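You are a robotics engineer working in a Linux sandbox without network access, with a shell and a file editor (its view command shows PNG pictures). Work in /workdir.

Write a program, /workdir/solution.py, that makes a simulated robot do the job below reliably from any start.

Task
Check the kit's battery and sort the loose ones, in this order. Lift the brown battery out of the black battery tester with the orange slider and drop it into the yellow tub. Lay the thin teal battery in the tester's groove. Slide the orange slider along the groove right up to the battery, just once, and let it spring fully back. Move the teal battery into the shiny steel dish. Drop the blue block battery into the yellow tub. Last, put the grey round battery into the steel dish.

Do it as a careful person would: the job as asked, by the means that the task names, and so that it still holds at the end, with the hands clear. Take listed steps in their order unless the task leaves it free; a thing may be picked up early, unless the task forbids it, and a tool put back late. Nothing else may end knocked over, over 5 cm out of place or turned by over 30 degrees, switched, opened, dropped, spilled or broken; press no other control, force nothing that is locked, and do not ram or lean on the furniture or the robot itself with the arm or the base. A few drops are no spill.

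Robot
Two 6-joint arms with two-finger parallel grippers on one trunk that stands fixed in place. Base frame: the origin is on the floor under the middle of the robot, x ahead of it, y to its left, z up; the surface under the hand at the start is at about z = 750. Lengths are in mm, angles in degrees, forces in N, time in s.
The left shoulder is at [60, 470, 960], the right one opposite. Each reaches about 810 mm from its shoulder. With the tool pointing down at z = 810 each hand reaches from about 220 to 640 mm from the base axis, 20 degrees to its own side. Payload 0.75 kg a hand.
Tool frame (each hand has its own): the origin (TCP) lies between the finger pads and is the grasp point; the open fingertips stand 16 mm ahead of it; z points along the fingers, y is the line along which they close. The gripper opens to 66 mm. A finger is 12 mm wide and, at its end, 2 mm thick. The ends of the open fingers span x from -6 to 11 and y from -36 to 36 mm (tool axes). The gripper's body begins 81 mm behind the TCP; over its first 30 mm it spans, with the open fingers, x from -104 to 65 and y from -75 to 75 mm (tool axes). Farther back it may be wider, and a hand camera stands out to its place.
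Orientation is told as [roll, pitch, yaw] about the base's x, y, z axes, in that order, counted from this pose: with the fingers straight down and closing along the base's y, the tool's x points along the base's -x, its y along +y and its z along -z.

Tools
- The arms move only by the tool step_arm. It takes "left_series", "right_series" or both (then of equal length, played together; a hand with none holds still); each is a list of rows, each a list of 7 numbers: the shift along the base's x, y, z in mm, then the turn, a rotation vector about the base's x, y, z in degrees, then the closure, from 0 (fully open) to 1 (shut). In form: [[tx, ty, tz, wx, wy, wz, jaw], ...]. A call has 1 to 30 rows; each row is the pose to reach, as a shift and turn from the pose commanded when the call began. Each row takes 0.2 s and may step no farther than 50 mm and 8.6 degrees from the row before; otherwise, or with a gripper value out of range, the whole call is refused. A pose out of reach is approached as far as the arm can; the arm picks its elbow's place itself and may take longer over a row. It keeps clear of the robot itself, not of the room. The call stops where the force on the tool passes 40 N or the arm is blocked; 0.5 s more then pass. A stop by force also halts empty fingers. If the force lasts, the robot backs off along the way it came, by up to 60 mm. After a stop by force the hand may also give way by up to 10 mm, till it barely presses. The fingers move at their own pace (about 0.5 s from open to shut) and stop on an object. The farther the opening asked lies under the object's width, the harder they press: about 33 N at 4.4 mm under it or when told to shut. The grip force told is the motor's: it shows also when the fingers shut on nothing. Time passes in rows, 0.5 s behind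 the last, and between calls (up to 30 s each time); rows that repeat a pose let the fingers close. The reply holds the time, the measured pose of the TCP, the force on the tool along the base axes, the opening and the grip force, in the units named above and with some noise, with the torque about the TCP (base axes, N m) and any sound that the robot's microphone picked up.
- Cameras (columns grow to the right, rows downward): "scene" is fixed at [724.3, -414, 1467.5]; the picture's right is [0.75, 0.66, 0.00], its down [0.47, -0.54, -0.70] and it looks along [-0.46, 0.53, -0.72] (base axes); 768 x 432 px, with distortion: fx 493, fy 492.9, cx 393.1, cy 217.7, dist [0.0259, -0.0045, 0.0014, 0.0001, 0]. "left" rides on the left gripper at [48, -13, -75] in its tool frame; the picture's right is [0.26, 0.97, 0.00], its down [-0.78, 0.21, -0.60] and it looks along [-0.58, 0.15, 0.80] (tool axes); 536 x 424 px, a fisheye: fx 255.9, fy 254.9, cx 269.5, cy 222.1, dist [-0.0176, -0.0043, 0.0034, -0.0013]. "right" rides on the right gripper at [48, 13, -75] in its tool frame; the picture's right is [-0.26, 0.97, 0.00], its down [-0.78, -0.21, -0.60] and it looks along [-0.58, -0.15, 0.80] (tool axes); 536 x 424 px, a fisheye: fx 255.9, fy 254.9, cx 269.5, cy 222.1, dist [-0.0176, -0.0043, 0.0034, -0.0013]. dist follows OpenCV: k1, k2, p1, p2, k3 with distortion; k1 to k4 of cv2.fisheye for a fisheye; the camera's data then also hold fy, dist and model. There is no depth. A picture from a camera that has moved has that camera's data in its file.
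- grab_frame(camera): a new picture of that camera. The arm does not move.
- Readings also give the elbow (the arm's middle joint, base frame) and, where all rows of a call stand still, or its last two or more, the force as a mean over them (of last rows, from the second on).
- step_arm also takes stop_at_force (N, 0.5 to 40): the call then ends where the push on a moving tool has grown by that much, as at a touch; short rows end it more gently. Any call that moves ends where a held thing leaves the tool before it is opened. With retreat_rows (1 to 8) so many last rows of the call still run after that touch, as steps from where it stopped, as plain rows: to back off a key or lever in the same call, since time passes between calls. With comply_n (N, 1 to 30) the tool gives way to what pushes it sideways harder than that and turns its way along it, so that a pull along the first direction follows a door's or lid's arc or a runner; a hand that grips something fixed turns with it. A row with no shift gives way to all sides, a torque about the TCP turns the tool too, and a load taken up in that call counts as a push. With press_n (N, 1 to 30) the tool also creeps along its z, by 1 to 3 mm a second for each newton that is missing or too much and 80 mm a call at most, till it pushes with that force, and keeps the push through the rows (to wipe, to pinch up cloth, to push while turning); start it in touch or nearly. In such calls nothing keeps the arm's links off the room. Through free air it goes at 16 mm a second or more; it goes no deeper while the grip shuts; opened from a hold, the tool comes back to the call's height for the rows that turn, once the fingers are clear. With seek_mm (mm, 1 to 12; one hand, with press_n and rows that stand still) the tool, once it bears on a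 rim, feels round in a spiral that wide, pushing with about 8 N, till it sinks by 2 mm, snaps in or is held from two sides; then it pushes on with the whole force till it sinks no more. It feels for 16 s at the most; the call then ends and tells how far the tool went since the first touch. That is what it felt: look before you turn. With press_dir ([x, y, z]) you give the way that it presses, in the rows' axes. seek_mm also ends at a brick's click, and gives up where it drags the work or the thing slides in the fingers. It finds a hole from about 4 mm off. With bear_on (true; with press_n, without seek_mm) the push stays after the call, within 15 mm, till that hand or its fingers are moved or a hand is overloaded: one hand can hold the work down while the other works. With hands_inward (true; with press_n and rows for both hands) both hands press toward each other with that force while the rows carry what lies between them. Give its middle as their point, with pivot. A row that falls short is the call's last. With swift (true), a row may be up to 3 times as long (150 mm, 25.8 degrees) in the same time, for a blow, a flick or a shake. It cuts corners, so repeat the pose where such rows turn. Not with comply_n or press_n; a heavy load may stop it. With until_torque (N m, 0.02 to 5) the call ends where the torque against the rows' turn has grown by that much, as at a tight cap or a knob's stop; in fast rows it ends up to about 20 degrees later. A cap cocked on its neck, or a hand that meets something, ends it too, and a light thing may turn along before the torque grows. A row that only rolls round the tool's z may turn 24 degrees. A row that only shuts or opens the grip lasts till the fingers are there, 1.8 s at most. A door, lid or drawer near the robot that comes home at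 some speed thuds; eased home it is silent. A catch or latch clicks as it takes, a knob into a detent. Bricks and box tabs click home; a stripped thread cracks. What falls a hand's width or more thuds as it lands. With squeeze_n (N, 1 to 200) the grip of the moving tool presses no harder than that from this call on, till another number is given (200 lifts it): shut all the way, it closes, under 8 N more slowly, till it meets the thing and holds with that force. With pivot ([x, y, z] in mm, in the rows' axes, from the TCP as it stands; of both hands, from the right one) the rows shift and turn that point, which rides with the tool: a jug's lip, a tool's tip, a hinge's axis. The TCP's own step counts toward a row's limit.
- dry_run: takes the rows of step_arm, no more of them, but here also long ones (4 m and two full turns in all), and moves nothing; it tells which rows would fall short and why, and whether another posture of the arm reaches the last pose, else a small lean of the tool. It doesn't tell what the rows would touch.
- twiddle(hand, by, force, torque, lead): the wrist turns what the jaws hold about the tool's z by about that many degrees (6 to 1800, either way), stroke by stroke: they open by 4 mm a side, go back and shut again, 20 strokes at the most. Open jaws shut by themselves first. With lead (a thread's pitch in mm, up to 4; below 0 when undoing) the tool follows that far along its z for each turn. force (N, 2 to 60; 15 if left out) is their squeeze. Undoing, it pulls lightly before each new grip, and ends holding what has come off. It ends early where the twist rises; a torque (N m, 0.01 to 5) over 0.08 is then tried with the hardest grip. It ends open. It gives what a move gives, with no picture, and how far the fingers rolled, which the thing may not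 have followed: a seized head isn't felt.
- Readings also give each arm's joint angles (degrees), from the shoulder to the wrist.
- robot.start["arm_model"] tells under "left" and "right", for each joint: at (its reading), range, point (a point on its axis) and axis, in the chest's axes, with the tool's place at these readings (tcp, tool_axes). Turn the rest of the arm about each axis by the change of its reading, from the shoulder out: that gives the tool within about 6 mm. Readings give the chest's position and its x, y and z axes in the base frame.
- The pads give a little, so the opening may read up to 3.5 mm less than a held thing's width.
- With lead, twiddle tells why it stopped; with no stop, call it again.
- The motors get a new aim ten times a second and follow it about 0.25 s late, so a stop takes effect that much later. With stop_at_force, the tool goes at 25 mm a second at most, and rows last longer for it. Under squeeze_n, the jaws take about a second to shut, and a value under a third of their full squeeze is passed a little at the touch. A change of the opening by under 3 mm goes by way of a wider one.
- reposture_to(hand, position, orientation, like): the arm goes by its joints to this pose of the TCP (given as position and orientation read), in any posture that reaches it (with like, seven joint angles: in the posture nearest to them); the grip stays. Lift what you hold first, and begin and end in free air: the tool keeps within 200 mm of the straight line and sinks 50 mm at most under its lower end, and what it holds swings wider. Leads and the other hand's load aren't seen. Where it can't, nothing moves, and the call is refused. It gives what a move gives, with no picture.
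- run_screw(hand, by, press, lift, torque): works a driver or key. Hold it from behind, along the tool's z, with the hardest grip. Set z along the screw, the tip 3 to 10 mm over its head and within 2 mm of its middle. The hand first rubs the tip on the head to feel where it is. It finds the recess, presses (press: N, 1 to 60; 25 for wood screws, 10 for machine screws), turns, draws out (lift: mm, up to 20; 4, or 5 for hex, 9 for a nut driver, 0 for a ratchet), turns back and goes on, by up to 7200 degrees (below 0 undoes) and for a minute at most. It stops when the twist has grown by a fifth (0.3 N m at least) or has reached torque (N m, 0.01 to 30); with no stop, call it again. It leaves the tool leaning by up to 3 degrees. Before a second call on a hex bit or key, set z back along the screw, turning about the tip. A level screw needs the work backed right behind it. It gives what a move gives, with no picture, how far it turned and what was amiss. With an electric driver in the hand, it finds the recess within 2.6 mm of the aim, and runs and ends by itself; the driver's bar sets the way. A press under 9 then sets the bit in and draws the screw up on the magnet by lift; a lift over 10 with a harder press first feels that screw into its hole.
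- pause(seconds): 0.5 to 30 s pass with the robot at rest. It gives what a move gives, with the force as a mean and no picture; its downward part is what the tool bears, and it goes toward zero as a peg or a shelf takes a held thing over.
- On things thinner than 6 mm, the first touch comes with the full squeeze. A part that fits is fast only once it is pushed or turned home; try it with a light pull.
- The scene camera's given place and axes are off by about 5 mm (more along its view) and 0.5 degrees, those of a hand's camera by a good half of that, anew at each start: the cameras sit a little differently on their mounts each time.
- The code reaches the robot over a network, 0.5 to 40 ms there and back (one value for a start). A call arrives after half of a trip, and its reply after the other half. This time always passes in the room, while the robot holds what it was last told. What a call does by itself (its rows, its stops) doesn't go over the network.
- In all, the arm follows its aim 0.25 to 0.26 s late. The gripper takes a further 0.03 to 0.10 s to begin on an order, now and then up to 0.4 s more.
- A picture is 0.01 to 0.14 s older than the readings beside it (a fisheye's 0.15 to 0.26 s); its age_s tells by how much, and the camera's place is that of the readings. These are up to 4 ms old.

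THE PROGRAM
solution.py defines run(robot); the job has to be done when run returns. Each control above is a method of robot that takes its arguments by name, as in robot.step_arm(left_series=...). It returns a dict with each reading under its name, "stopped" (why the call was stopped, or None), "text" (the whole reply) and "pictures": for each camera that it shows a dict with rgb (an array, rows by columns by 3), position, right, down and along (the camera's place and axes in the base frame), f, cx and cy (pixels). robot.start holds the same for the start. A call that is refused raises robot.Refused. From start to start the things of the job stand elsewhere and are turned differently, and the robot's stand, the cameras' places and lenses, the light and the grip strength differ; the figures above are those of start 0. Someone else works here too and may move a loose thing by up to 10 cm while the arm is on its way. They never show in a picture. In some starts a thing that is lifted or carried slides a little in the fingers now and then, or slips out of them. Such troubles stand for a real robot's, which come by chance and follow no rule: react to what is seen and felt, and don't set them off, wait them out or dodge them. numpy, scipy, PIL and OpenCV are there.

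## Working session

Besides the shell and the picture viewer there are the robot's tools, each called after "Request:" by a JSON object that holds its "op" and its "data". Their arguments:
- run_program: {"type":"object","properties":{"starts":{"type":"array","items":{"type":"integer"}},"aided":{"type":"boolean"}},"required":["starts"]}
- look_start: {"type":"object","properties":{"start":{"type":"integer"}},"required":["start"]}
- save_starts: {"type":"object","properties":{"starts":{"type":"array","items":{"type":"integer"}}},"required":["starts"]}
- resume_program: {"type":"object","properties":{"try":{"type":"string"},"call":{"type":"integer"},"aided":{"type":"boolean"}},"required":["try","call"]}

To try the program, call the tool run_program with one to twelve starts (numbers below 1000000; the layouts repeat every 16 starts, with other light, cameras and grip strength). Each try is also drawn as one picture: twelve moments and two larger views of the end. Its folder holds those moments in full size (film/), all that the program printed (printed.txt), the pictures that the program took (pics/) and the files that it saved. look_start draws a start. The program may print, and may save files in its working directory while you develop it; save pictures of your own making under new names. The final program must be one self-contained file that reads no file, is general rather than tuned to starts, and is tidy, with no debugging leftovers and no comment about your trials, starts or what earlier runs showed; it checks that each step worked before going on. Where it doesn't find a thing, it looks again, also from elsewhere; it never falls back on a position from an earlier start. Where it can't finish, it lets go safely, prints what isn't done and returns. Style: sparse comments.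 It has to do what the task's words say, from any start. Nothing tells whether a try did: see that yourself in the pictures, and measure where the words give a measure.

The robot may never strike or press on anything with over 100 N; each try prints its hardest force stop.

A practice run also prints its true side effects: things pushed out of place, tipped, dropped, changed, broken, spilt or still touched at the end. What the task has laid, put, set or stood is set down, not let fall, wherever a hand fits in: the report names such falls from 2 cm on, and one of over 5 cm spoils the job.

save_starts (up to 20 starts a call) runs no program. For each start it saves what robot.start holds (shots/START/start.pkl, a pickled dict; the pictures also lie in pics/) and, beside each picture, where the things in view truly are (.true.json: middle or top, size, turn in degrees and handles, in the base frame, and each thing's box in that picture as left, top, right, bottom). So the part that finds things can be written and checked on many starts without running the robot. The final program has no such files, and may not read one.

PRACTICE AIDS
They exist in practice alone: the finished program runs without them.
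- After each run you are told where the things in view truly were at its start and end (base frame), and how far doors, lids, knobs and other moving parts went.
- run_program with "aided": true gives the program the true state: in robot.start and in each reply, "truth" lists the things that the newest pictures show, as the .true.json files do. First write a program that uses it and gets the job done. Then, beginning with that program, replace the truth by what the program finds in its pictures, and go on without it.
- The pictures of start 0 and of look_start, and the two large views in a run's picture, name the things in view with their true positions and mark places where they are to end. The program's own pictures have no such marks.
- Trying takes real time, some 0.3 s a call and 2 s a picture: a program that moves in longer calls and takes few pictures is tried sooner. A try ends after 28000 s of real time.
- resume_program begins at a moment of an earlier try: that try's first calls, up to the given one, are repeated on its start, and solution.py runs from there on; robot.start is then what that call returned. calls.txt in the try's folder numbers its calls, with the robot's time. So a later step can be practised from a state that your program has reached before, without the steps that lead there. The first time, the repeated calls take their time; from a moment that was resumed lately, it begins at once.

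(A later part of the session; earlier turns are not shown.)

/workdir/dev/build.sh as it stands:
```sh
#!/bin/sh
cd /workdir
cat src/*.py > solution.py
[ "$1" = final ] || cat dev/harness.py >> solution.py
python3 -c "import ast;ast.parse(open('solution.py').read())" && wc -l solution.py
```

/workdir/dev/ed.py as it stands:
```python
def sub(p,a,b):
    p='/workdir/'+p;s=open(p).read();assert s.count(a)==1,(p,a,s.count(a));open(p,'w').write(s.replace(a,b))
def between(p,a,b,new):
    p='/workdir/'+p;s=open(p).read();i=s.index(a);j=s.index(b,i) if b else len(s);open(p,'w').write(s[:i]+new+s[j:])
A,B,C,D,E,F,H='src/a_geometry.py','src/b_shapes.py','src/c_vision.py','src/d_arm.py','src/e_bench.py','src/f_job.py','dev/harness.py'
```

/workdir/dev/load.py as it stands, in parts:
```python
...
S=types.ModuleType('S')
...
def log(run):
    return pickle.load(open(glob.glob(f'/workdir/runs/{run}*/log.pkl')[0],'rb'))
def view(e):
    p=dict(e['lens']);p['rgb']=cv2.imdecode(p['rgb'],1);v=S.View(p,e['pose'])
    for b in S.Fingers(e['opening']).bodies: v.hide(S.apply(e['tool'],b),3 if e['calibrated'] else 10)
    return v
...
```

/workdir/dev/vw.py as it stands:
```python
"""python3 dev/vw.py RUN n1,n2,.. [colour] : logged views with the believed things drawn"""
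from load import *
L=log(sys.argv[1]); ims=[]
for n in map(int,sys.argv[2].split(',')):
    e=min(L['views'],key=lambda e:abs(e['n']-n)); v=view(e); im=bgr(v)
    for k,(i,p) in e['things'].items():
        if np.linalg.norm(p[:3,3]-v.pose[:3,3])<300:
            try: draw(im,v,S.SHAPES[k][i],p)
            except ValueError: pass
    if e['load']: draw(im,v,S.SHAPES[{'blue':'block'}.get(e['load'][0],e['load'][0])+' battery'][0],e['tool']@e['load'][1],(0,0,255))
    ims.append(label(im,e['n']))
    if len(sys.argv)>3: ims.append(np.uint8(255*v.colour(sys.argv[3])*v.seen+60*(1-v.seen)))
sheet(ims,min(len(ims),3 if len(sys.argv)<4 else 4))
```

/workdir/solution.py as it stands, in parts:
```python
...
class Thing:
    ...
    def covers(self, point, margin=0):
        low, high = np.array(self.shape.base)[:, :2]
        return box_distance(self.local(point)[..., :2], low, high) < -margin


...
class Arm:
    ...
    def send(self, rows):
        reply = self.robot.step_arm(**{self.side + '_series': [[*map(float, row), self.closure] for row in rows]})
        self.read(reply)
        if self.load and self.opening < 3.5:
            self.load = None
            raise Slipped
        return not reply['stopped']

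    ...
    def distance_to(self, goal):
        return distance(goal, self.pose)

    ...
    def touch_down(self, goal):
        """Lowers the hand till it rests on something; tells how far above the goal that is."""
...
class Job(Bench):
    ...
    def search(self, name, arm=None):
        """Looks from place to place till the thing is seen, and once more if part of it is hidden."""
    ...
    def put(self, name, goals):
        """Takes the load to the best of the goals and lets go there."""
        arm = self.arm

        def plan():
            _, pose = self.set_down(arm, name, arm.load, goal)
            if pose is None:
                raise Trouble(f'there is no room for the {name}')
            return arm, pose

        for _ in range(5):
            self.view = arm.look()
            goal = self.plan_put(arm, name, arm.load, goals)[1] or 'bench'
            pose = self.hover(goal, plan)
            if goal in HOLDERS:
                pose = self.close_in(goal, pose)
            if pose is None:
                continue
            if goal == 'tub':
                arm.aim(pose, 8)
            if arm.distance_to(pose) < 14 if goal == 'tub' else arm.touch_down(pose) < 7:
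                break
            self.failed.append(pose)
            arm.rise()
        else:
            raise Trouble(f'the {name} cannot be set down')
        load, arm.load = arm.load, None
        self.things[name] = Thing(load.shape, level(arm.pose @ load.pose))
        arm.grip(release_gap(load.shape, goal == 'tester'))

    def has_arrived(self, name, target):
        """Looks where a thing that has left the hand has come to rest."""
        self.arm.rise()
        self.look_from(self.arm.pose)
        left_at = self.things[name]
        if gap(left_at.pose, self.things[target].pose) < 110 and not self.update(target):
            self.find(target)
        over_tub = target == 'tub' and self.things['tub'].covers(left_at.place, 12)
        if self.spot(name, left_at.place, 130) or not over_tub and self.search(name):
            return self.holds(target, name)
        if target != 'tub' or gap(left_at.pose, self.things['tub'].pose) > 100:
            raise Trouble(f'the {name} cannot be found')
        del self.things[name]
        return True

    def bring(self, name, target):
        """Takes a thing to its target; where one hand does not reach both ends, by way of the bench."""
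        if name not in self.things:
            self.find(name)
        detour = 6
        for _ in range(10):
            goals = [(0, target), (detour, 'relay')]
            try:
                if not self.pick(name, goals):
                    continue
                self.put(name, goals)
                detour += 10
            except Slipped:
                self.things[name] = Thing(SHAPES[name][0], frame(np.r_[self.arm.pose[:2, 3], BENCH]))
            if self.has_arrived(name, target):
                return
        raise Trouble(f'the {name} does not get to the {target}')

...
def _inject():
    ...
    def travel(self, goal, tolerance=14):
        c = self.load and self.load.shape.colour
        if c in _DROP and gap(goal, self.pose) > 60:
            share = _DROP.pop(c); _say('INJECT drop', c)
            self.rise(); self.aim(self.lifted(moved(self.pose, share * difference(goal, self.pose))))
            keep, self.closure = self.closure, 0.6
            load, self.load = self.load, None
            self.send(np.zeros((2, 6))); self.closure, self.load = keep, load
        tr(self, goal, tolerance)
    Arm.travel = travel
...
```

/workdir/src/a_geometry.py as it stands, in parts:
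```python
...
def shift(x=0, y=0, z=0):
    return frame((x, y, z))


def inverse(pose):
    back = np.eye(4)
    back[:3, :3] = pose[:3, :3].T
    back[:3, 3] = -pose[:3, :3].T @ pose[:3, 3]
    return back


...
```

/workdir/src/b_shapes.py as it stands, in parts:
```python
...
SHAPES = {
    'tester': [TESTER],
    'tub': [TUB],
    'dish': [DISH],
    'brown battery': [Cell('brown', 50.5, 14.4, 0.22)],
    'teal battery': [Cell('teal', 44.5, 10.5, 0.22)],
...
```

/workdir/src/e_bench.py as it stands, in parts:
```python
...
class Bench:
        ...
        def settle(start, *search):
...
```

```bash
cd /workdir && cat > dev/held2.py <<'EOF'
from veval import *
np.set_printoptions(precision=2,suppress=True,linewidth=200)
pen=lambda steps: np.abs(steps) @ (0.003, 0.008, 0.002)
Z=(-3,0,3,6,9,12)
for r in sorted(sum((glob.glob('/workdir/runs/'+p) for p in sys.argv[1].split(',')),[])):
    L=pickle.load(open(r+'/log.pkl','rb'))
    for e in L['views']:
        if not e['load'] or e['load'][0]=='blue': continue
        sh=S.SHAPES[e['load'][0]+' battery'][0]; v=view(e); p=e['tool']@e['load'][1]; t0=time.time()
        f0=v.settle(sh,p,(1,1.5,3),(.5,.25,1),pen,False).score
        out=[];xs=[]
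        for z in Z:
            q=e['tool']@S.shift(z=z)@e['load'][1]
            f=v.settle(sh,q,(14,1.5,3),(.5,.25,1),pen,False); out.append(f.score); xs.append((S.inverse(q)@f.pose)[0,3])
        k=int(np.argmax(out))
        if out[k]>f0+0.03: print(r[-10:],e['n'],sh.colour,'%.2f'%f0,np.array(out),'z',Z[k],'x',round(xs[k],1),'%.1fs'%(time.time()-t0))
EOF
cd dev && python3 held2.py '022*,020*,018*,014*'
```

```text
014_start0 47 brown 0.67 [0.6  0.67 0.68 0.73 0.7  0.65] z 6 x 2.5 0.7s
014_start0 49 brown 0.71 [0.69 0.71 0.72 0.77 0.72 0.68] z 6 x 2.5 0.6s
014_start0 118 teal 0.74 [0.7  0.74 0.78 0.81 0.81 0.79] z 9 x 2.0 0.6s
014_start0 120 teal 0.76 [0.72 0.76 0.79 0.81 0.82 0.81] z 9 x 2.0 0.6s
014_start0 123 teal 0.78 [0.73 0.78 0.79 0.81 0.82 0.8 ] z 9 x 2.0 0.6s
014_start1 42 brown 0.65 [0.65 0.65 0.72 0.75 0.68 0.66] z 6 x 1.0 0.7s
014_start1 44 brown 0.74 [0.69 0.74 0.77 0.77 0.71 0.68] z 3 x 0.0 0.6s
014_start1 134 teal 0.72 [0.62 0.72 0.77 0.78 0.77 0.73] z 6 x -2.0 0.6s
014_start1 139 teal 0.74 [0.66 0.74 0.79 0.82 0.82 0.8 ] z 9 x -3.5 0.7s
18_start10 43 brown 0.64 [0.55 0.65 0.65 0.74 0.69 0.62] z 6 x 0.5 0.8s
18_start10 45 brown 0.73 [0.68 0.73 0.73 0.78 0.7  0.65] z 6 x 0.0 0.8s
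18_start10 111 teal 0.73 [0.63 0.73 0.78 0.8  0.81 0.8 ] z 9 x -1.5 0.9s
18_start10 113 teal 0.71 [0.61 0.71 0.75 0.77 0.77 0.75] z 6 x -0.5 0.9s
18_start10 116 teal 0.69 [0.61 0.69 0.73 0.73 0.72 0.72] z 6 x -1.0 0.8s
18_start10 169 grey 0.61 [0.51 0.61 0.65 0.59 0.56 0.56] z 3 x 0.0 0.6s
18_start10 173 grey 0.65 [0.61 0.65 0.69 0.62 0.58 0.57] z 3 x 0.0 0.6s
18_start10 176 grey 0.60 [0.52 0.6  0.66 0.6  0.6  0.61] z 3 x 0.0 0.5s
18_start10 177 grey 0.60 [0.52 0.6  0.66 0.6  0.59 0.61] z 3 x 0.0 0.4s
18_start10 180 grey 0.63 [0.61 0.63 0.69 0.62 0.59 0.57] z 3 x 0.0 0.5s
18_start10 183 grey 0.61 [0.53 0.61 0.66 0.61 0.6  0.61] z 3 x 0.0 0.5s
18_start10 184 grey 0.60 [0.51 0.6  0.65 0.61 0.59 0.61] z 3 x 0.0 0.5s
18_start10 187 grey 0.64 [0.61 0.64 0.68 0.62 0.59 0.57] z 3 x 0.0 0.8s
18_start10 190 grey 0.60 [0.53 0.6  0.66 0.6  0.61 0.61] z 3 x 0.0 0.8s
18_start10 191 grey 0.61 [0.54 0.61 0.66 0.61 0.6  0.62] z 3 x 0.0 0.8s
18_start10 194 grey 0.63 [0.61 0.63 0.67 0.62 0.59 0.57] z 3 x 0.0 0.7s
18_start10 197 grey 0.61 [0.55 0.61 0.67 0.6  0.61 0.61] z 3 x -0.0 0.8s
18_start10 198 grey 0.61 [0.55 0.61 0.67 0.6  0.61 0.62] z 3 x -0.0 0.6s
18_start10 201 grey 0.62 [0.61 0.62 0.66 0.62 0.58 0.56] z 3 x 0.0 0.4s
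18_start10 204 grey 0.60 [0.53 0.6  0.67 0.6  0.61 0.62] z 3 x -0.0 0.4s
18_start10 205 grey 0.60 [0.53 0.6  0.67 0.6  0.61 0.61] z 3 x -0.0 0.5s
18_start10 208 grey 0.64 [0.59 0.64 0.68 0.62 0.59 0.56] z 3 x 0.0 0.8s
18_start10 211 grey 0.64 [0.54 0.64 0.7  0.62 0.63 0.63] z 3 x 0.0 0.4s
18_start10 212 grey 0.64 [0.53 0.64 0.7  0.62 0.63 0.64] z 3 x 0.0 0.4s
18_start10 215 grey 0.63 [0.61 0.63 0.67 0.62 0.59 0.56] z 3 x 0.0 0.4s
18_start10 218 grey 0.60 [0.51 0.6  0.66 0.6  0.59 0.6 ] z 3 x 0.0 0.7s
18_start10 219 grey 0.60 [0.51 0.6  0.66 0.6  0.59 0.6 ] z 3 x 0.0 0.7s
18_start10 222 grey 0.63 [0.6  0.63 0.68 0.63 0.59 0.57] z 3 x 0.0 0.6s
18_start10 225 grey 0.64 [0.54 0.64 0.7  0.62 0.62 0.64] z 3 x 0.0 0.5s
18_start10 226 grey 0.63 [0.54 0.63 0.7  0.62 0.62 0.63] z 3 x 0.0 0.6s
18_start10 227 grey 0.63 [0.56 0.63 0.7  0.62 0.62 0.63] z 3 x 0.0 0.4s
18_start10 230 grey 0.68 [0.6  0.68 0.73 0.66 0.65 0.64] z 3 x 0.0 0.4s
18_start11 67 teal 0.79 [0.73 0.79 0.81 0.83 0.82 0.8 ] z 6 x -1.5 0.5s
18_start11 69 teal 0.79 [0.73 0.79 0.81 0.83 0.82 0.81] z 6 x -1.5 0.5s
18_start11 110 teal 0.74 [0.66 0.74 0.79 0.81 0.81 0.79] z 6 x -0.5 0.4s
18_start11 112 teal 0.75 [0.66 0.75 0.79 0.79 0.79 0.78] z 6 x -0.5 0.5s
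18_start11 115 teal 0.76 [0.68 0.76 0.8  0.82 0.82 0.81] z 9 x -1.5 0.5s
18_start11 189 grey 0.71 [0.68 0.71 0.75 0.73 0.66 0.55] z 3 x 1.5 0.4s
18_start11 194 grey 0.64 [0.54 0.64 0.71 0.7  0.62 0.58] z 3 x 1.0 0.5s
18_start12 44 brown 0.65 [0.61 0.65 0.68 0.68 0.69 0.62] z 9 x 2.5 0.6s
18_start12 115 teal 0.67 [0.6  0.67 0.72 0.76 0.75 0.75] z 6 x 1.0 0.7s
18_start12 117 teal 0.70 [0.69 0.73 0.76 0.79 0.78 0.79] z 6 x 1.0 0.8s
18_start12 120 teal 0.65 [0.61 0.65 0.7  0.75 0.74 0.75] z 6 x 1.0 0.8s
018_start3 43 brown 0.67 [0.58 0.69 0.71 0.74 0.74 0.66] z 6 x 0.5 0.4s
018_start3 112 teal 0.71 [0.69 0.71 0.78 0.79 0.79 0.76] z 9 x -1.5 0.4s
018_start3 114 teal 0.70 [0.67 0.7  0.74 0.76 0.74 0.72] z 6 x 0.0 0.6s
018_start3 117 teal 0.79 [0.75 0.79 0.8  0.82 0.81 0.79] z 6 x 0.0 0.5s
018_start3 163 grey 0.66 [0.56 0.66 0.72 0.63 0.56 0.53] z 3 x 0.0 0.5s
018_start3 166 grey 0.42 [0.46 0.48 0.58 0.51 0.47 0.45] z 3 x 1.5 0.5s
018_start3 169 grey 0.52 [0.43 0.52 0.63 0.61 0.58 0.53] z 3 x 2.0 0.5s
018_start7 43 brown 0.62 [0.58 0.62 0.67 0.67 0.63 0.59] z 3 x -0.5 0.6s
018_start7 45 brown 0.71 [0.72 0.71 0.74 0.72 0.67 0.63] z 3 x -0.5 0.7s
018_start7 114 teal 0.69 [0.63 0.69 0.7  0.73 0.74 0.7 ] z 9 x 1.5 0.7s
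018_start7 116 teal 0.71 [0.68 0.71 0.73 0.75 0.77 0.74] z 9 x 1.5 0.8s
018_start7 119 teal 0.71 [0.63 0.71 0.72 0.75 0.75 0.72] z 9 x 1.5 0.5s
018_start9 42 brown 0.71 [0.62 0.71 0.74 0.78 0.75 0.68] z 6 x 1.5 0.6s
018_start9 111 teal 0.78 [0.7  0.78 0.82 0.81 0.8  0.79] z 3 x -1.0 0.6s
018_start9 113 teal 0.79 [0.69 0.79 0.83 0.81 0.77 0.77] z 3 x -1.0 0.6s
018_start9 116 teal 0.74 [0.66 0.74 0.78 0.75 0.72 0.72] z 3 x -1.5 0.6s
018_start9 164 grey 0.61 [0.53 0.61 0.67 0.65 0.62 0.55] z 3 x 0.0 0.6s
018_start9 167 grey 0.62 [0.58 0.62 0.67 0.61 0.58 0.52] z 3 x -0.5 0.6s
20_start10 44 brown 0.64 [0.53 0.64 0.66 0.75 0.71 0.62] z 6 x 0.5 0.6s
20_start10 46 brown 0.74 [0.69 0.74 0.74 0.78 0.73 0.66] z 6 x 0.0 0.6s
20_start10 71 teal 0.79 [0.73 0.79 0.82 0.82 0.82 0.8 ] z 6 x -2.5 0.6s
20_start10 114 teal 0.72 [0.66 0.72 0.78 0.79 0.8  0.78] z 9 x -2.5 0.6s
20_start10 116 teal 0.72 [0.65 0.72 0.77 0.79 0.78 0.76] z 6 x -1.5 0.6s
20_start10 119 teal 0.71 [0.66 0.71 0.74 0.74 0.73 0.71] z 6 x -2.0 0.6s
20_start10 171 grey 0.64 [0.62 0.64 0.67 0.6  0.58 0.55] z 3 x 2.0 0.5s
20_start10 174 grey 0.59 [0.53 0.59 0.66 0.59 0.6  0.59] z 3 x 2.0 0.5s
20_start10 175 grey 0.59 [0.52 0.59 0.65 0.59 0.6  0.6 ] z 3 x 2.0 0.5s
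20_start11 66 teal 0.78 [0.71 0.78 0.82 0.83 0.84 0.83] z 9 x -1.5 0.6s
20_start11 68 teal 0.79 [0.72 0.79 0.82 0.84 0.84 0.83] z 9 x -1.5 0.6s
20_start11 71 teal 0.71 [0.69 0.71 0.75 0.77 0.77 0.76] z 9 x -1.0 0.6s
20_start11 108 teal 0.72 [0.67 0.72 0.8  0.82 0.81 0.79] z 6 x -1.5 0.6s
20_start11 110 teal 0.72 [0.66 0.72 0.79 0.81 0.8  0.78] z 6 x -1.5 0.6s
20_start11 113 teal 0.74 [0.7  0.74 0.81 0.83 0.83 0.81] z 9 x -2.5 0.6s
20_start11 173 grey 0.61 [0.58 0.61 0.65 0.64 0.58 0.57] z 3 x -0.5 0.6s
20_start11 179 grey 0.62 [0.54 0.62 0.68 0.67 0.62 0.58] z 3 x -0.5 0.5s
20_start14 161 grey 0.53 [0.43 0.53 0.65 0.66 0.62 0.62] z 6 x 0.0 0.7s
20_start14 163 grey 0.54 [0.5  0.54 0.66 0.66 0.62 0.59] z 6 x 0.0 0.8s
20_start14 167 grey 0.53 [0.52 0.53 0.65 0.66 0.62 0.6 ] z 6 x 0.0 0.7s
20_start15 119 teal 0.75 [0.68 0.75 0.78 0.75 0.74 0.76] z 3 x 0.5 0.4s
020_start8 46 brown 0.66 [0.67 0.68 0.69 0.67 0.69 0.65] z 3 x -3.0 0.6s
020_start8 51 brown 0.74 [0.82 0.74 0.73 0.71 0.69 0.64] z -3 x 1.5 0.6s
020_start8 122 teal 0.77 [0.66 0.77 0.8  0.77 0.76 0.75] z 3 x -1.0 0.6s
020_start8 125 teal 0.79 [0.73 0.79 0.82 0.81 0.78 0.79] z 3 x -1.5 0.6s
22_start15 124 teal 0.77 [0.7  0.77 0.8  0.77 0.75 0.76] z 3 x 1.5 0.6s
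22_start15 192 grey 0.59 [0.47 0.59 0.64 0.59 0.59 0.56] z 3 x 0.5 0.6s
22_start15 195 grey 0.56 [0.46 0.56 0.63 0.61 0.61 0.58] z 3 x 1.0 0.6s
22_start24 89 teal 0.73 [0.7  0.73 0.76 0.77 0.77 0.75] z 9 x -2.0 0.5s
22_start24 126 teal 0.77 [0.74 0.77 0.81 0.82 0.83 0.81] z 9 x 0.0 0.5s
22_start24 128 teal 0.75 [0.71 0.75 0.79 0.82 0.82 0.8 ] z 6 x 1.0 0.5s
22_start24 131 teal 0.77 [0.73 0.77 0.81 0.84 0.84 0.83] z 9 x 0.0 0.4s
22_start24 249 grey 0.58 [0.5  0.58 0.61 0.56 0.53 0.47] z 3 x 2.0 0.5s
22_start24 254 grey 0.56 [0.49 0.56 0.63 0.61 0.57 0.51] z 3 x 2.0 0.4s
22_start35 44 brown 0.69 [0.57 0.69 0.73 0.76 0.73 0.64] z 6 x 2.0 0.6s
22_start35 65 teal 0.83 [0.79 0.83 0.85 0.87 0.86 0.83] z 6 x 0.5 0.6s
22_start35 87 teal 0.59 [0.59 0.63 0.64 0.64 0.66 0.61] z 9 x 15.0 0.4s
22_start35 124 teal 0.69 [0.61 0.69 0.77 0.79 0.82 0.8 ] z 9 x 0.0 0.4s
22_start35 126 teal 0.66 [0.62 0.66 0.7  0.75 0.76 0.74] z 9 x 0.5 0.5s
22_start35 129 teal 0.70 [0.66 0.7  0.74 0.78 0.8  0.78] z 9 x 0.5 0.5s
22_start35 191 grey 0.60 [0.55 0.6  0.63 0.69 0.75 0.73] z 9 x 0.0 0.6s
22_start35 193 grey 0.63 [0.58 0.63 0.66 0.72 0.74 0.72] z 9 x 0.0 0.6s
22_start35 198 grey 0.60 [0.58 0.6  0.62 0.66 0.73 0.71] z 9 x 0.5 0.6s
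22_start35 200 grey 0.62 [0.58 0.62 0.66 0.73 0.77 0.77] z 9 x 0.0 0.5s
22_start35 205 grey 0.59 [0.56 0.59 0.63 0.7  0.76 0.75] z 9 x 0.5 0.4s
22_start35 207 grey 0.63 [0.58 0.63 0.63 0.73 0.78 0.77] z 9 x 0.5 0.5s
22_start35 212 grey 0.55 [0.53 0.55 0.58 0.67 0.73 0.71] z 9 x 0.5 0.6s
22_start35 214 grey 0.63 [0.57 0.63 0.64 0.71 0.76 0.75] z 9 x 0.5 0.5s
22_start35 219 grey 0.60 [0.54 0.6  0.64 0.68 0.76 0.73] z 9 x -1.5 0.6s
22_start35 221 grey 0.64 [0.53 0.64 0.65 0.7  0.76 0.74] z 9 x -1.5 0.6s
22_start35 226 grey 0.58 [0.55 0.58 0.61 0.68 0.75 0.73] z 9 x -1.5 0.6s
22_start35 228 grey 0.57 [0.54 0.57 0.63 0.66 0.71 0.7 ] z 9 x -1.5 0.6s
```

```bash
cd /workdir/dev && cat > /tmp/e.py <<'EOF'
from ed import *
sub(F,"""            if arm.distance_to(pose) < 14 if goal == 'tub' else arm.touch_down(pose) < 7:
                break
""","""                arrived = arm.distance_to(pose) < 14
            else:
                # A load that has slid to the fingertips touches down early.
                arrived = arm.touch_down(pose) < (7 if goal == 'tester' else 12)
            if arrived:
                break
""")
sub(F,'''    def has_arrived(self, name, target):
        """Looks where a thing that has left the hand has come to rest."""''','''    def has_arrived(self, name, target, slipped):
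        """Looks where a thing that has left the hand has come to rest; the tub's walls may hide it."""''')
sub(F,"over_tub = target == 'tub' and self.things['tub'].covers(left_at.place, 12)","let_into_tub = target == 'tub' and not slipped and self.things['tub'].covers(left_at.place, 12)")
sub(F,"or not over_tub and self.search(name)","or not let_into_tub and self.search(name)")
sub(F,"""            goals = [(0, target), (detour, 'relay')]
""","""            goals, slipped = [(0, target), (detour, 'relay')], False
""")
sub(F,"""            except Slipped:
                self.things[name]""","""            except Slipped:
                slipped = True
                self.things[name]""")
sub(F,"if self.has_arrived(name, target):","if self.has_arrived(name, target, slipped):")
sub(H,"self.send(np.zeros((2, 6))); self.closure, self.load = keep, load","self.send(np.zeros((2, 6))); self.closure, self.load = keep, load\n            self.send(np.zeros((3, 6)))")
EOF
PYTHONPATH=. python3 /tmp/e.py && cd .. && dev/build.sh && echo "_DROP.update(brown=0.4, blue=0.2)" >> solution.py
```

```text
1554 solution.py
```

Request:
{"op": "run_program", "data": {"starts": [35,24,17,22], "aided": true}}

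```text
start 35: the program ran to its end; ended at 414 s after 242 calls; force stops 0; side effects: none; picture: runs/023_start35/film.png
truly, at the start (base frame, mm): double-a battery middle [370.0, 61.0, 771.0], turned -90.0 degrees; spent battery tub middle [345.0, -130.0, 785.0], turned -90.0 degrees; triple-a battery middle [549.0, 124.0, 755.0], turned -90.0 degrees; tester groove top [370.0, 61.0, 764.0], turned -90.0 degrees; tester slider middle [370.0, 28.0, 773.0], slid to -0.0 (shut 0.0, open 14.0); steel parts dish middle [559.0, 8.0, 758.0], turned -116.0 degrees; block battery middle [309.0, 138.0, 774.0], turned -127.0 degrees; rechargeable battery middle [382.0, 299.0, 757.0], turned -98.0 degrees; double-a battery middle [325.0, -130.0, 760.0], turned -82.0 degrees; triple-a battery middle [348.0, -133.0, 758.0], turned -99.0 degrees; triple-a battery middle [368.0, -124.0, 758.0], turned -86.0 degrees; battery tester middle [360.0, 60.0, 764.0], turned -90.0 degrees; red holder lead middle [476.0, 186.0, 751.0]; drilled plywood offcut middle [465.0, -212.0, 754.0], turned -8.0 degrees; black holder lead middle [505.0, 164.0, 751.0]; large pulley middle [515.0, 256.0, 751.0], turned -103.0 degrees
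truly, at the end (base frame, mm): double-a battery middle [325.0, -124.0, 760.0], turned -89.0 degrees; spent battery tub middle [345.0, -131.0, 785.0], turned -90.0 degrees; triple-a battery middle [558.0, 30.0, 757.0], turned -27.0 degrees; tester groove top [384.0, 59.0, 764.0], turned -91.0 degrees; tester slider middle [383.0, 26.0, 773.0], slid to -0.0 (shut 0.0, open 14.0); steel parts dish middle [561.0, 11.0, 758.0], turned -116.0 degrees; block battery middle [363.0, -157.0, 769.0], turned -94.0 degrees; rechargeable battery middle [554.0, -10.0, 759.0], turned -26.0 degrees; microfibre cloth middle [292.0, -532.0, 753.0], its own corners [[189.0, -425.0, 753.0], [183.0, -629.0, 753.0], [389.0, -636.0, 753.0], [395.0, -431.0, 754.0]], 100% lying open; sponge middle [480.0, -460.0, 766.0]; dynamo crank middle [457.0, 687.0, 818.0], turned to 0.0 degrees (shut 0.0, open 360.0); propeller middle [589.0, 571.0, 810.0], turned -82.0 degrees; hand dynamo middle [460.0, 720.0, 773.0], turned -95.0 degrees; fan switch middle [613.0, 477.0, 776.0], turned to -14.0 degrees (shut -14.0, open 14.0); black panel lead middle [586.0, 405.0, 751.0]; large pulley middle [515.0, 256.0, 751.0], turned -103.0 degrees
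truly, parts that move: tester slider slides from 0 (shut) to 14 (open) mm: -0 at the start, -0 to 12.7 on the way, -0 at the end; connector lever five turns from 0 (shut) to 16 (open) degrees: -0 at the start, -0 to -0 on the way, -0 at the end; connector lever seven turns from 0 (shut) to 16 (open) degrees: -0 at the start, -0 to -0 on the way, -0 at the end; holder second spring slides from 0 (shut) to 9 (open) mm: -0 at the start, -0 to -0 on the way, -0 at the end; dynamo crank turns from 0 (shut) to 360 (open) degrees: 0 at the start, 0 to 0 on the way, 0 at the end; fan switch turns from -14 (shut) to 14 (open) degrees: -14 at the start, -14 to -14 on the way, -14 at the end; connector lever eight turns from 0 (shut) to 16 (open) degrees: -0 at the start, -0 to -0 on the way, -0 at the end; sprung jaw slides from 0 (shut) to 3 (open) mm: -0 at the start, -0 to -0 on the way, -0 at the end

start 24: the program ran to its end; ended at 255 s after 158 calls; force stops 0; side effects: none; picture: runs/023_start24/film.png
truly, at the start (base frame, mm): double-a battery middle [420.0, 111.0, 771.0], turned -90.0 degrees; spent battery tub middle [395.0, -80.0, 785.0], turned -90.0 degrees; triple-a battery middle [599.0, 174.0, 755.0], turned -90.0 degrees; tester groove top [420.0, 111.0, 764.0], turned -90.0 degrees; tester slider middle [420.0, 78.0, 773.0], slid to -0.0 (shut 0.0, open 14.0); steel parts dish middle [587.0, 49.0, 758.0], turned -153.0 degrees; block battery middle [307.0, 224.0, 774.0], turned 73.0 degrees; rechargeable battery middle [406.0, 366.0, 757.0], turned 12.0 degrees; double-a battery middle [375.0, -80.0, 760.0], turned -82.0 degrees; triple-a battery middle [398.0, -83.0, 758.0], turned -99.0 degrees; triple-a battery middle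 [418.0, -74.0, 758.0], turned -86.0 degrees; battery tester middle [410.0, 110.0, 764.0], turned -90.0 degrees; drilled plywood offcut middle [515.0, -162.0, 754.0], turned -8.0 degrees; red motor lead middle [552.0, 341.0, 751.0]; black motor lead middle [551.0, 335.0, 751.0]; large pulley middle [565.0, 306.0, 751.0], turned -103.0 degrees
truly, at the end (base frame, mm): double-a battery middle [379.0, -80.0, 760.0], turned -89.0 degrees; spent battery tub middle [395.0, -80.0, 785.0], turned -90.0 degrees; triple-a battery middle [565.0, 47.0, 757.0], turned -63.0 degrees; tester groove top [434.0, 103.0, 764.0], turned -99.0 degrees; tester slider middle [428.0, 70.0, 773.0], slid to -0.0 (shut 0.0, open 14.0); steel parts dish middle [588.0, 48.0, 758.0], turned -153.0 degrees; block battery middle [375.0, 104.0, 759.0], turned 3.0 degrees; rechargeable battery middle [406.0, 366.0, 757.0], turned 12.0 degrees; microfibre cloth middle [342.0, -482.0, 753.0], its own corners [[239.0, -375.0, 753.0], [233.0, -579.0, 753.0], [439.0, -586.0, 753.0], [445.0, -381.0, 754.0]], 100% lying open; sponge middle [530.0, -410.0, 766.0]; dynamo crank middle [507.0, 737.0, 818.0], turned to 0.0 degrees (shut 0.0, open 360.0); black motor lead middle [551.0, 335.0, 751.0]; large pulley middle [565.0, 306.0, 751.0], turned -103.0 degrees; drive belt middle [570.0, 306.0, 751.0]; round motor middle [596.0, 333.0, 756.0], turned -90.0 degrees; red holder lead middle [526.0, 236.0, 751.0]
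truly, parts that move: tester slider slides from 0 (shut) to 14 (open) mm: -0 at the start, -0 to 12.7 on the way, -0 at the end; connector lever seven turns from 0 (shut) to 16 (open) degrees: -0 at the start, -0 to -0 on the way, -0 at the end; connector lever five turns from 0 (shut) to 16 (open) degrees: -0 at the start, -0 to -0 on the way, -0 at the end; dynamo crank turns from 0 (shut) to 360 (open) degrees: 0 at the start, 0 to 0 on the way, 0 at the end; sprung jaw slides from 0 (shut) to 3 (open) mm: -0 at the start, -0 to -0 on the way, -0 at the end; connector lever eight turns from 0 (shut) to 16 (open) degrees: -0 at the start, -0 to -0 on the way, -0 at the end; connector lever six turns from 0 (shut) to 16 (open) degrees: -0 at the start, -0 to -0 on the way, -0 at the end; connector lever three turns from 0 (shut) to 16 (open) degrees: -0 at the start, -0 to -0 on the way, -0 at the end
Stopped: no hand can take the block battery. Not done: drop the block battery into the tub; put the grey battery into the dish.

start 17: the program ran to its end; ended at 196 s after 98 calls; force stops 0; side effects: none; picture: runs/023_start17/film.png
truly, at the start (base frame, mm): double-a battery middle [370.0, 61.0, 771.0], turned -90.0 degrees; spent battery tub middle [345.0, -130.0, 785.0], turned -90.0 degrees; triple-a battery middle [549.0, 124.0, 755.0], turned -90.0 degrees; tester groove top [370.0, 61.0, 764.0], turned -90.0 degrees; tester slider middle [370.0, 28.0, 773.0], slid to -0.0 (shut 0.0, open 14.0); steel parts dish middle [473.0, -4.0, 758.0], turned 104.0 degrees; block battery middle [285.0, 159.0, 774.0], turned -76.0 degrees; rechargeable battery middle [373.0, 257.0, 757.0], turned -165.0 degrees; double-a battery middle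 [325.0, -130.0, 760.0], turned -82.0 degrees; triple-a battery middle [348.0, -133.0, 758.0], turned -99.0 degrees; triple-a battery middle [368.0, -124.0, 758.0], turned -86.0 degrees; battery tester middle [360.0, 60.0, 764.0], turned -90.0 degrees; drilled plywood offcut middle [465.0, -212.0, 754.0], turned -8.0 degrees; red holder lead middle [476.0, 186.0, 751.0]; black holder lead middle [505.0, 164.0, 751.0]; holder second spring middle [538.0, 190.0, 758.0], slid to -0.0 (shut 0.0, open 9.0)
truly, at the end (base frame, mm): double-a battery middle [357.0, -2.0, 775.0], turned 96.0 degrees; spent battery tub middle [345.0, -130.0, 785.0], turned -90.0 degrees; triple-a battery middle [549.0, 124.0, 755.0], turned -90.0 degrees; tester groove top [372.0, 63.0, 764.0], turned -89.0 degrees; tester slider middle [373.0, 29.0, 773.0], slid to -0.0 (shut 0.0, open 14.0); steel parts dish middle [473.0, -4.0, 758.0], turned 104.0 degrees; block battery middle [285.0, 159.0, 774.0], turned -76.0 degrees; rechargeable battery middle [373.0, 257.0, 757.0], turned -165.0 degrees; microfibre cloth middle [292.0, -532.0, 753.0], its own corners [[189.0, -425.0, 753.0], [183.0, -629.0, 753.0], [389.0, -636.0, 753.0], [395.0, -431.0, 754.0]], 100% lying open; sponge middle [480.0, -460.0, 766.0]; dynamo crank middle [457.0, 687.0, 818.0], turned to 0.0 degrees (shut 0.0, open 360.0); propeller middle [589.0, 571.0, 810.0], turned -82.0 degrees; red motor lead middle [501.0, 291.0, 751.0]; black motor lead middle [501.0, 285.0, 751.0]; hand dynamo middle [460.0, 720.0, 773.0], turned -95.0 degrees; fan switch middle [613.0, 477.0, 776.0], turned to -14.0 degrees (shut -14.0, open 14.0)
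truly, parts that move: tester slider slides from 0 (shut) to 14 (open) mm: -0 at the start, -0 to -0 on the way, -0 at the end; holder second spring slides from 0 (shut) to 9 (open) mm: -0 at the start, -0 to -0 on the way, -0 at the end; connector lever seven turns from 0 (shut) to 16 (open) degrees: -0 at the start, -0 to -0 on the way, -0 at the end; connector lever five turns from 0 (shut) to 16 (open) degrees: -0 at the start, -0 to -0 on the way, -0 at the end; dynamo crank turns from 0 (shut) to 360 (open) degrees: 0 at the start, 0 to 0 on the way, 0 at the end; fan switch turns from -14 (shut) to 14 (open) degrees: -14 at the start, -14 to -14 on the way, -14 at the end; connector lever eight turns from 0 (shut) to 16 (open) degrees: -0 at the start, -0 to -0 on the way, -0 at the end; sprung jaw slides from 0 (shut) to 3 (open) mm: -0 at the start, -0 to -0 on the way, -0 at the end
Stopped: no hand can take the brown battery. Not done: drop the brown battery into the tub; lay the teal battery in the groove; push the slider up to the battery; move the teal battery into the dish; drop the block battery into the tub; put the grey battery into the dish.

start 22: the program ran to its end; ended at 379 s after 231 calls; force stops 0; side effects: none; picture: runs/023_start22/film.png
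truly, at the start (base frame, mm): double-a battery middle [370.0, 61.0, 771.0], turned -90.0 degrees; spent battery tub middle [345.0, -130.0, 785.0], turned -90.0 degrees; triple-a battery middle [549.0, 124.0, 755.0], turned -90.0 degrees; tester groove top [370.0, 61.0, 764.0], turned -90.0 degrees; tester slider middle [370.0, 28.0, 773.0], slid to -0.0 (shut 0.0, open 14.0); steel parts dish middle [470.0, -17.0, 758.0], turned -8.0 degrees; block battery middle [299.0, 151.0, 774.0], turned -64.0 degrees; rechargeable battery middle [370.0, 206.0, 757.0], turned -127.0 degrees; double-a battery middle [325.0, -130.0, 760.0], turned -82.0 degrees; triple-a battery middle [368.0, -124.0, 758.0], turned -86.0 degrees; triple-a battery middle [348.0, -133.0, 758.0], turned -99.0 degrees; battery tester middle [360.0, 60.0, 764.0], turned -90.0 degrees; red holder lead middle [476.0, 186.0, 751.0]; black motor lead middle [501.0, 285.0, 751.0]; red motor lead middle [501.0, 291.0, 751.0]; large pulley middle [515.0, 256.0, 751.0], turned -103.0 degrees
truly, at the end (base frame, mm): double-a battery middle [330.0, -116.0, 760.0], turned -105.0 degrees; spent battery tub middle [345.0, -133.0, 785.0], turned -88.0 degrees; triple-a battery middle [456.0, -6.0, 757.0], turned -97.0 degrees; tester groove top [373.0, 61.0, 764.0], turned -89.0 degrees; tester slider middle [373.0, 27.0, 773.0], slid to -0.0 (shut 0.0, open 14.0); steel parts dish middle [475.0, -17.0, 758.0], turned -8.0 degrees; block battery middle [346.0, -133.0, 766.0], turned -14.0 degrees; rechargeable battery middle [495.0, -23.0, 759.0], turned -68.0 degrees; microfibre cloth middle [292.0, -532.0, 753.0], its own corners [[189.0, -425.0, 753.0], [183.0, -629.0, 753.0], [389.0, -636.0, 753.0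], [395.0, -431.0, 754.0]], 100% lying open; sponge middle [480.0, -460.0, 766.0]; dynamo crank middle [457.0, 687.0, 818.0], turned to 0.0 degrees (shut 0.0, open 360.0); propeller middle [589.0, 571.0, 810.0], turned -82.0 degrees; red motor lead middle [501.0, 291.0, 751.0]; black motor lead middle [501.0, 285.0, 751.0]; hand dynamo middle [460.0, 720.0, 773.0], turned -95.0 degrees; fan switch middle [613.0, 477.0, 776.0], turned to -14.0 degrees (shut -14.0, open 14.0)
truly, parts that move: tester slider slides from 0 (shut) to 14 (open) mm: -0 at the start, -0 to 12.7 on the way, -0 at the end; connector lever seven turns from 0 (shut) to 16 (open) degrees: -0 at the start, -0 to -0 on the way, -0 at the end; connector lever five turns from 0 (shut) to 16 (open) degrees: -0 at the start, -0 to -0 on the way, -0 at the end; holder second spring slides from 0 (shut) to 9 (open) mm: -0 at the start, -0 to -0 on the way, -0 at the end; dynamo crank turns from 0 (shut) to 360 (open) degrees: 0 at the start, 0 to 0 on the way, 0 at the end; fan switch turns from -14 (shut) to 14 (open) degrees: -14 at the start, -14 to -14 on the way, -14 at the end; connector lever eight turns from 0 (shut) to 16 (open) degrees: -0 at the start, -0 to -0 on the way, -0 at the end; sprung jaw slides from 0 (shut) to 3 (open) mm: -0 at the start, -0 to -0 on the way, -0 at the end
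```

```bash
cd /workdir && sed 's/  */ /g' runs/023_start17/trace.txt | cut -c1-170 | sed -n '/INJECT/,$p' | head -50; echo; sed 's/  */ /g' runs/023_start24/trace.txt | cut -c1-170 | sed -n '/INJECT drop blue/,$p' | head -30
```

```text
 91.5 #44 INJECT drop brown
 95.3 #46 TEXT heard: thud
 96.6 #47 > has_arrived brown battery tub True
 98.1 #49 track tester = True <[371.3 66. 764.2] [92. 0. -0.]>1.00 err [-0.7 3. 0.2] 1 [0.1s]
 98.1 #49 spot brown battery = False [0.5s]
 98.1 #49 > search brown battery
 101.0 #51 track tester = True <[370.4 65.4 764.1] [91. 0. -0.]>1.00 err [-1.6 2.4 0.1] 0 [0.0s]
 101.0 #51 spot brown battery = False [0.5s]
 111.2 #55 track tester = True <[370. 66.3 764.2] [92. 0. -0.]>1.00 err [-2. 3.3 0.2] 1 [0.1s]
 111.2 #55 spot brown battery = False [0.5s]
 122.0 #60 track tester = False [0.0s]
 122.0 #60 spot brown battery = False [0.3s]
 124.3 #62 track tester = True <[366.7 60.9 763.5] [91. 0. -0.]>0.98 err [-5.3 -2.1 -0.5] -0 [0.0s]
 124.3 #62 spot brown battery = False [0.6s]
 126.6 #64 spot brown battery = True <[348.7 -0.3 757.2] [84. 0. -0.]>0.24 err [ -8.3 1.7 -17.8] -12 [1.0s]
 126.6 #64 < search = True 
 126.6 #64 < has_arrived = False 
 126.6 #64 > pick brown battery ((0 tub) (6 relay))
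 126.6 #64 plan_pick brown battery = (right <[348. -7.7 766.5] [84. 0. -0.]>) [0.3s]
 136.4 #67 track brown battery = False [0.1s]
 136.4 #67 track tester = True <[370.7 65.6 764.6] [92. 0. -0.]>1.00 err [-1.3 2.6 0.6] 1 [0.1s]
 136.4 #67 spot brown battery = False [0.5s]
 136.4 #67 > search brown battery None
 140.0 #70 track tester = True <[370.5 65.3 764.3] [92. 0. -0.]>1.00 err [-1.5 2.3 0.3] 1 [0.1s]
 140.0 #70 spot brown battery = False [0.6s]
 151.5 #75 track tester = True <[370.5 66.3 764.6] [92. 0. -0.]>1.00 err [-1.5 3.3 0.6] 1 [0.1s]
 151.5 #75 spot brown battery = False [0.6s]
 161.5 #79 track tester = False [0.0s]
 161.5 #79 spot brown battery = False [0.4s]
 163.8 #81 track tester = True <[366.4 60.6 763.5] [91. 0. -0.]>0.99 err [-5.6 -2.4 -0.5] -0 [0.1s]
 163.8 #81 spot brown battery = False [0.8s]
 166.4 #83 spot brown battery = True <[349.8 -9.5 757.2] [75. 0. -0.]>0.25 err [ -7.2 -7.5 -17.8] -21 [1.0s]
 166.4 #83 < search = True 
 166.4 #83 track tester = True <[367.5 60.3 763.7] [90. 0. -0.]>0.99 err [-4.5 -2.7 -0.3] -1 [0.0s]
 166.4 #83 plan_pick brown battery = (right <[349.1 -11.9 766.5] [75. 0. -0.]>) [0.3s]
 176.0 #85 hover brown battery = <[349.1 -11.9 766.5] [75. 0. -0.]> [5.7s]
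 180.4 #89 track brown battery = True <[358.6 4.1 757.2] [68. 0. -0.]>0.19 err [ 1.6 6.1 -17.8] -28 [0.1s]
 183.2 #92 track brown battery = False [0.1s]
 186.9 #94 close_in brown battery = None [0.2s]
 186.9 #94 < pick = False 
 186.9 #94 > pick brown battery ((0 tub) (6 relay))
 186.9 #94 plan_pick brown battery = (right <[356.4 -5.2 769.1] [67. 3. 12.]>) [0.4s]
 190.6 #97 track brown battery = True <[361.8 14.2 757.2] [63. 0. -0.]>0.21 err [ 4.8 16.2 -17.8] -33 [0.1s]
 190.6 #97 track tester = True <[371.6 65.1 764.7] [92. 0. -0.]>1.00 err [-0.4 2.1 0.7] 1 [0.1s]
 190.6 #97 > withdraw
 195.6 #98 < withdraw = None 
 195.6 #98 end

 240.9 #152 INJECT drop blue
 244.2 #154 TEXT heard: thud
 245.6 #155 > has_arrived block battery tub True
 247.1 #157 spot block battery = True <[373.3 100.5 759.9] [-85. 0. -0.]>0.66 err [-1.7 -3.5 0.9] 2 [2.8s]
 247.1 #157 < has_arrived = False 
 247.1 #157 > pick block battery ((0 tub) (6 relay))
 247.1 #157 > withdraw
 254.8 #158 < withdraw = None 
 254.8 #158 end
```

```bash
cd /workdir/dev && python3 vw.py 023_start17 49,51,62,64,89,97 && cp /tmp/a.png /tmp/b.png && python3 vw.py 023_start24 157
```

```text
(no output)
```

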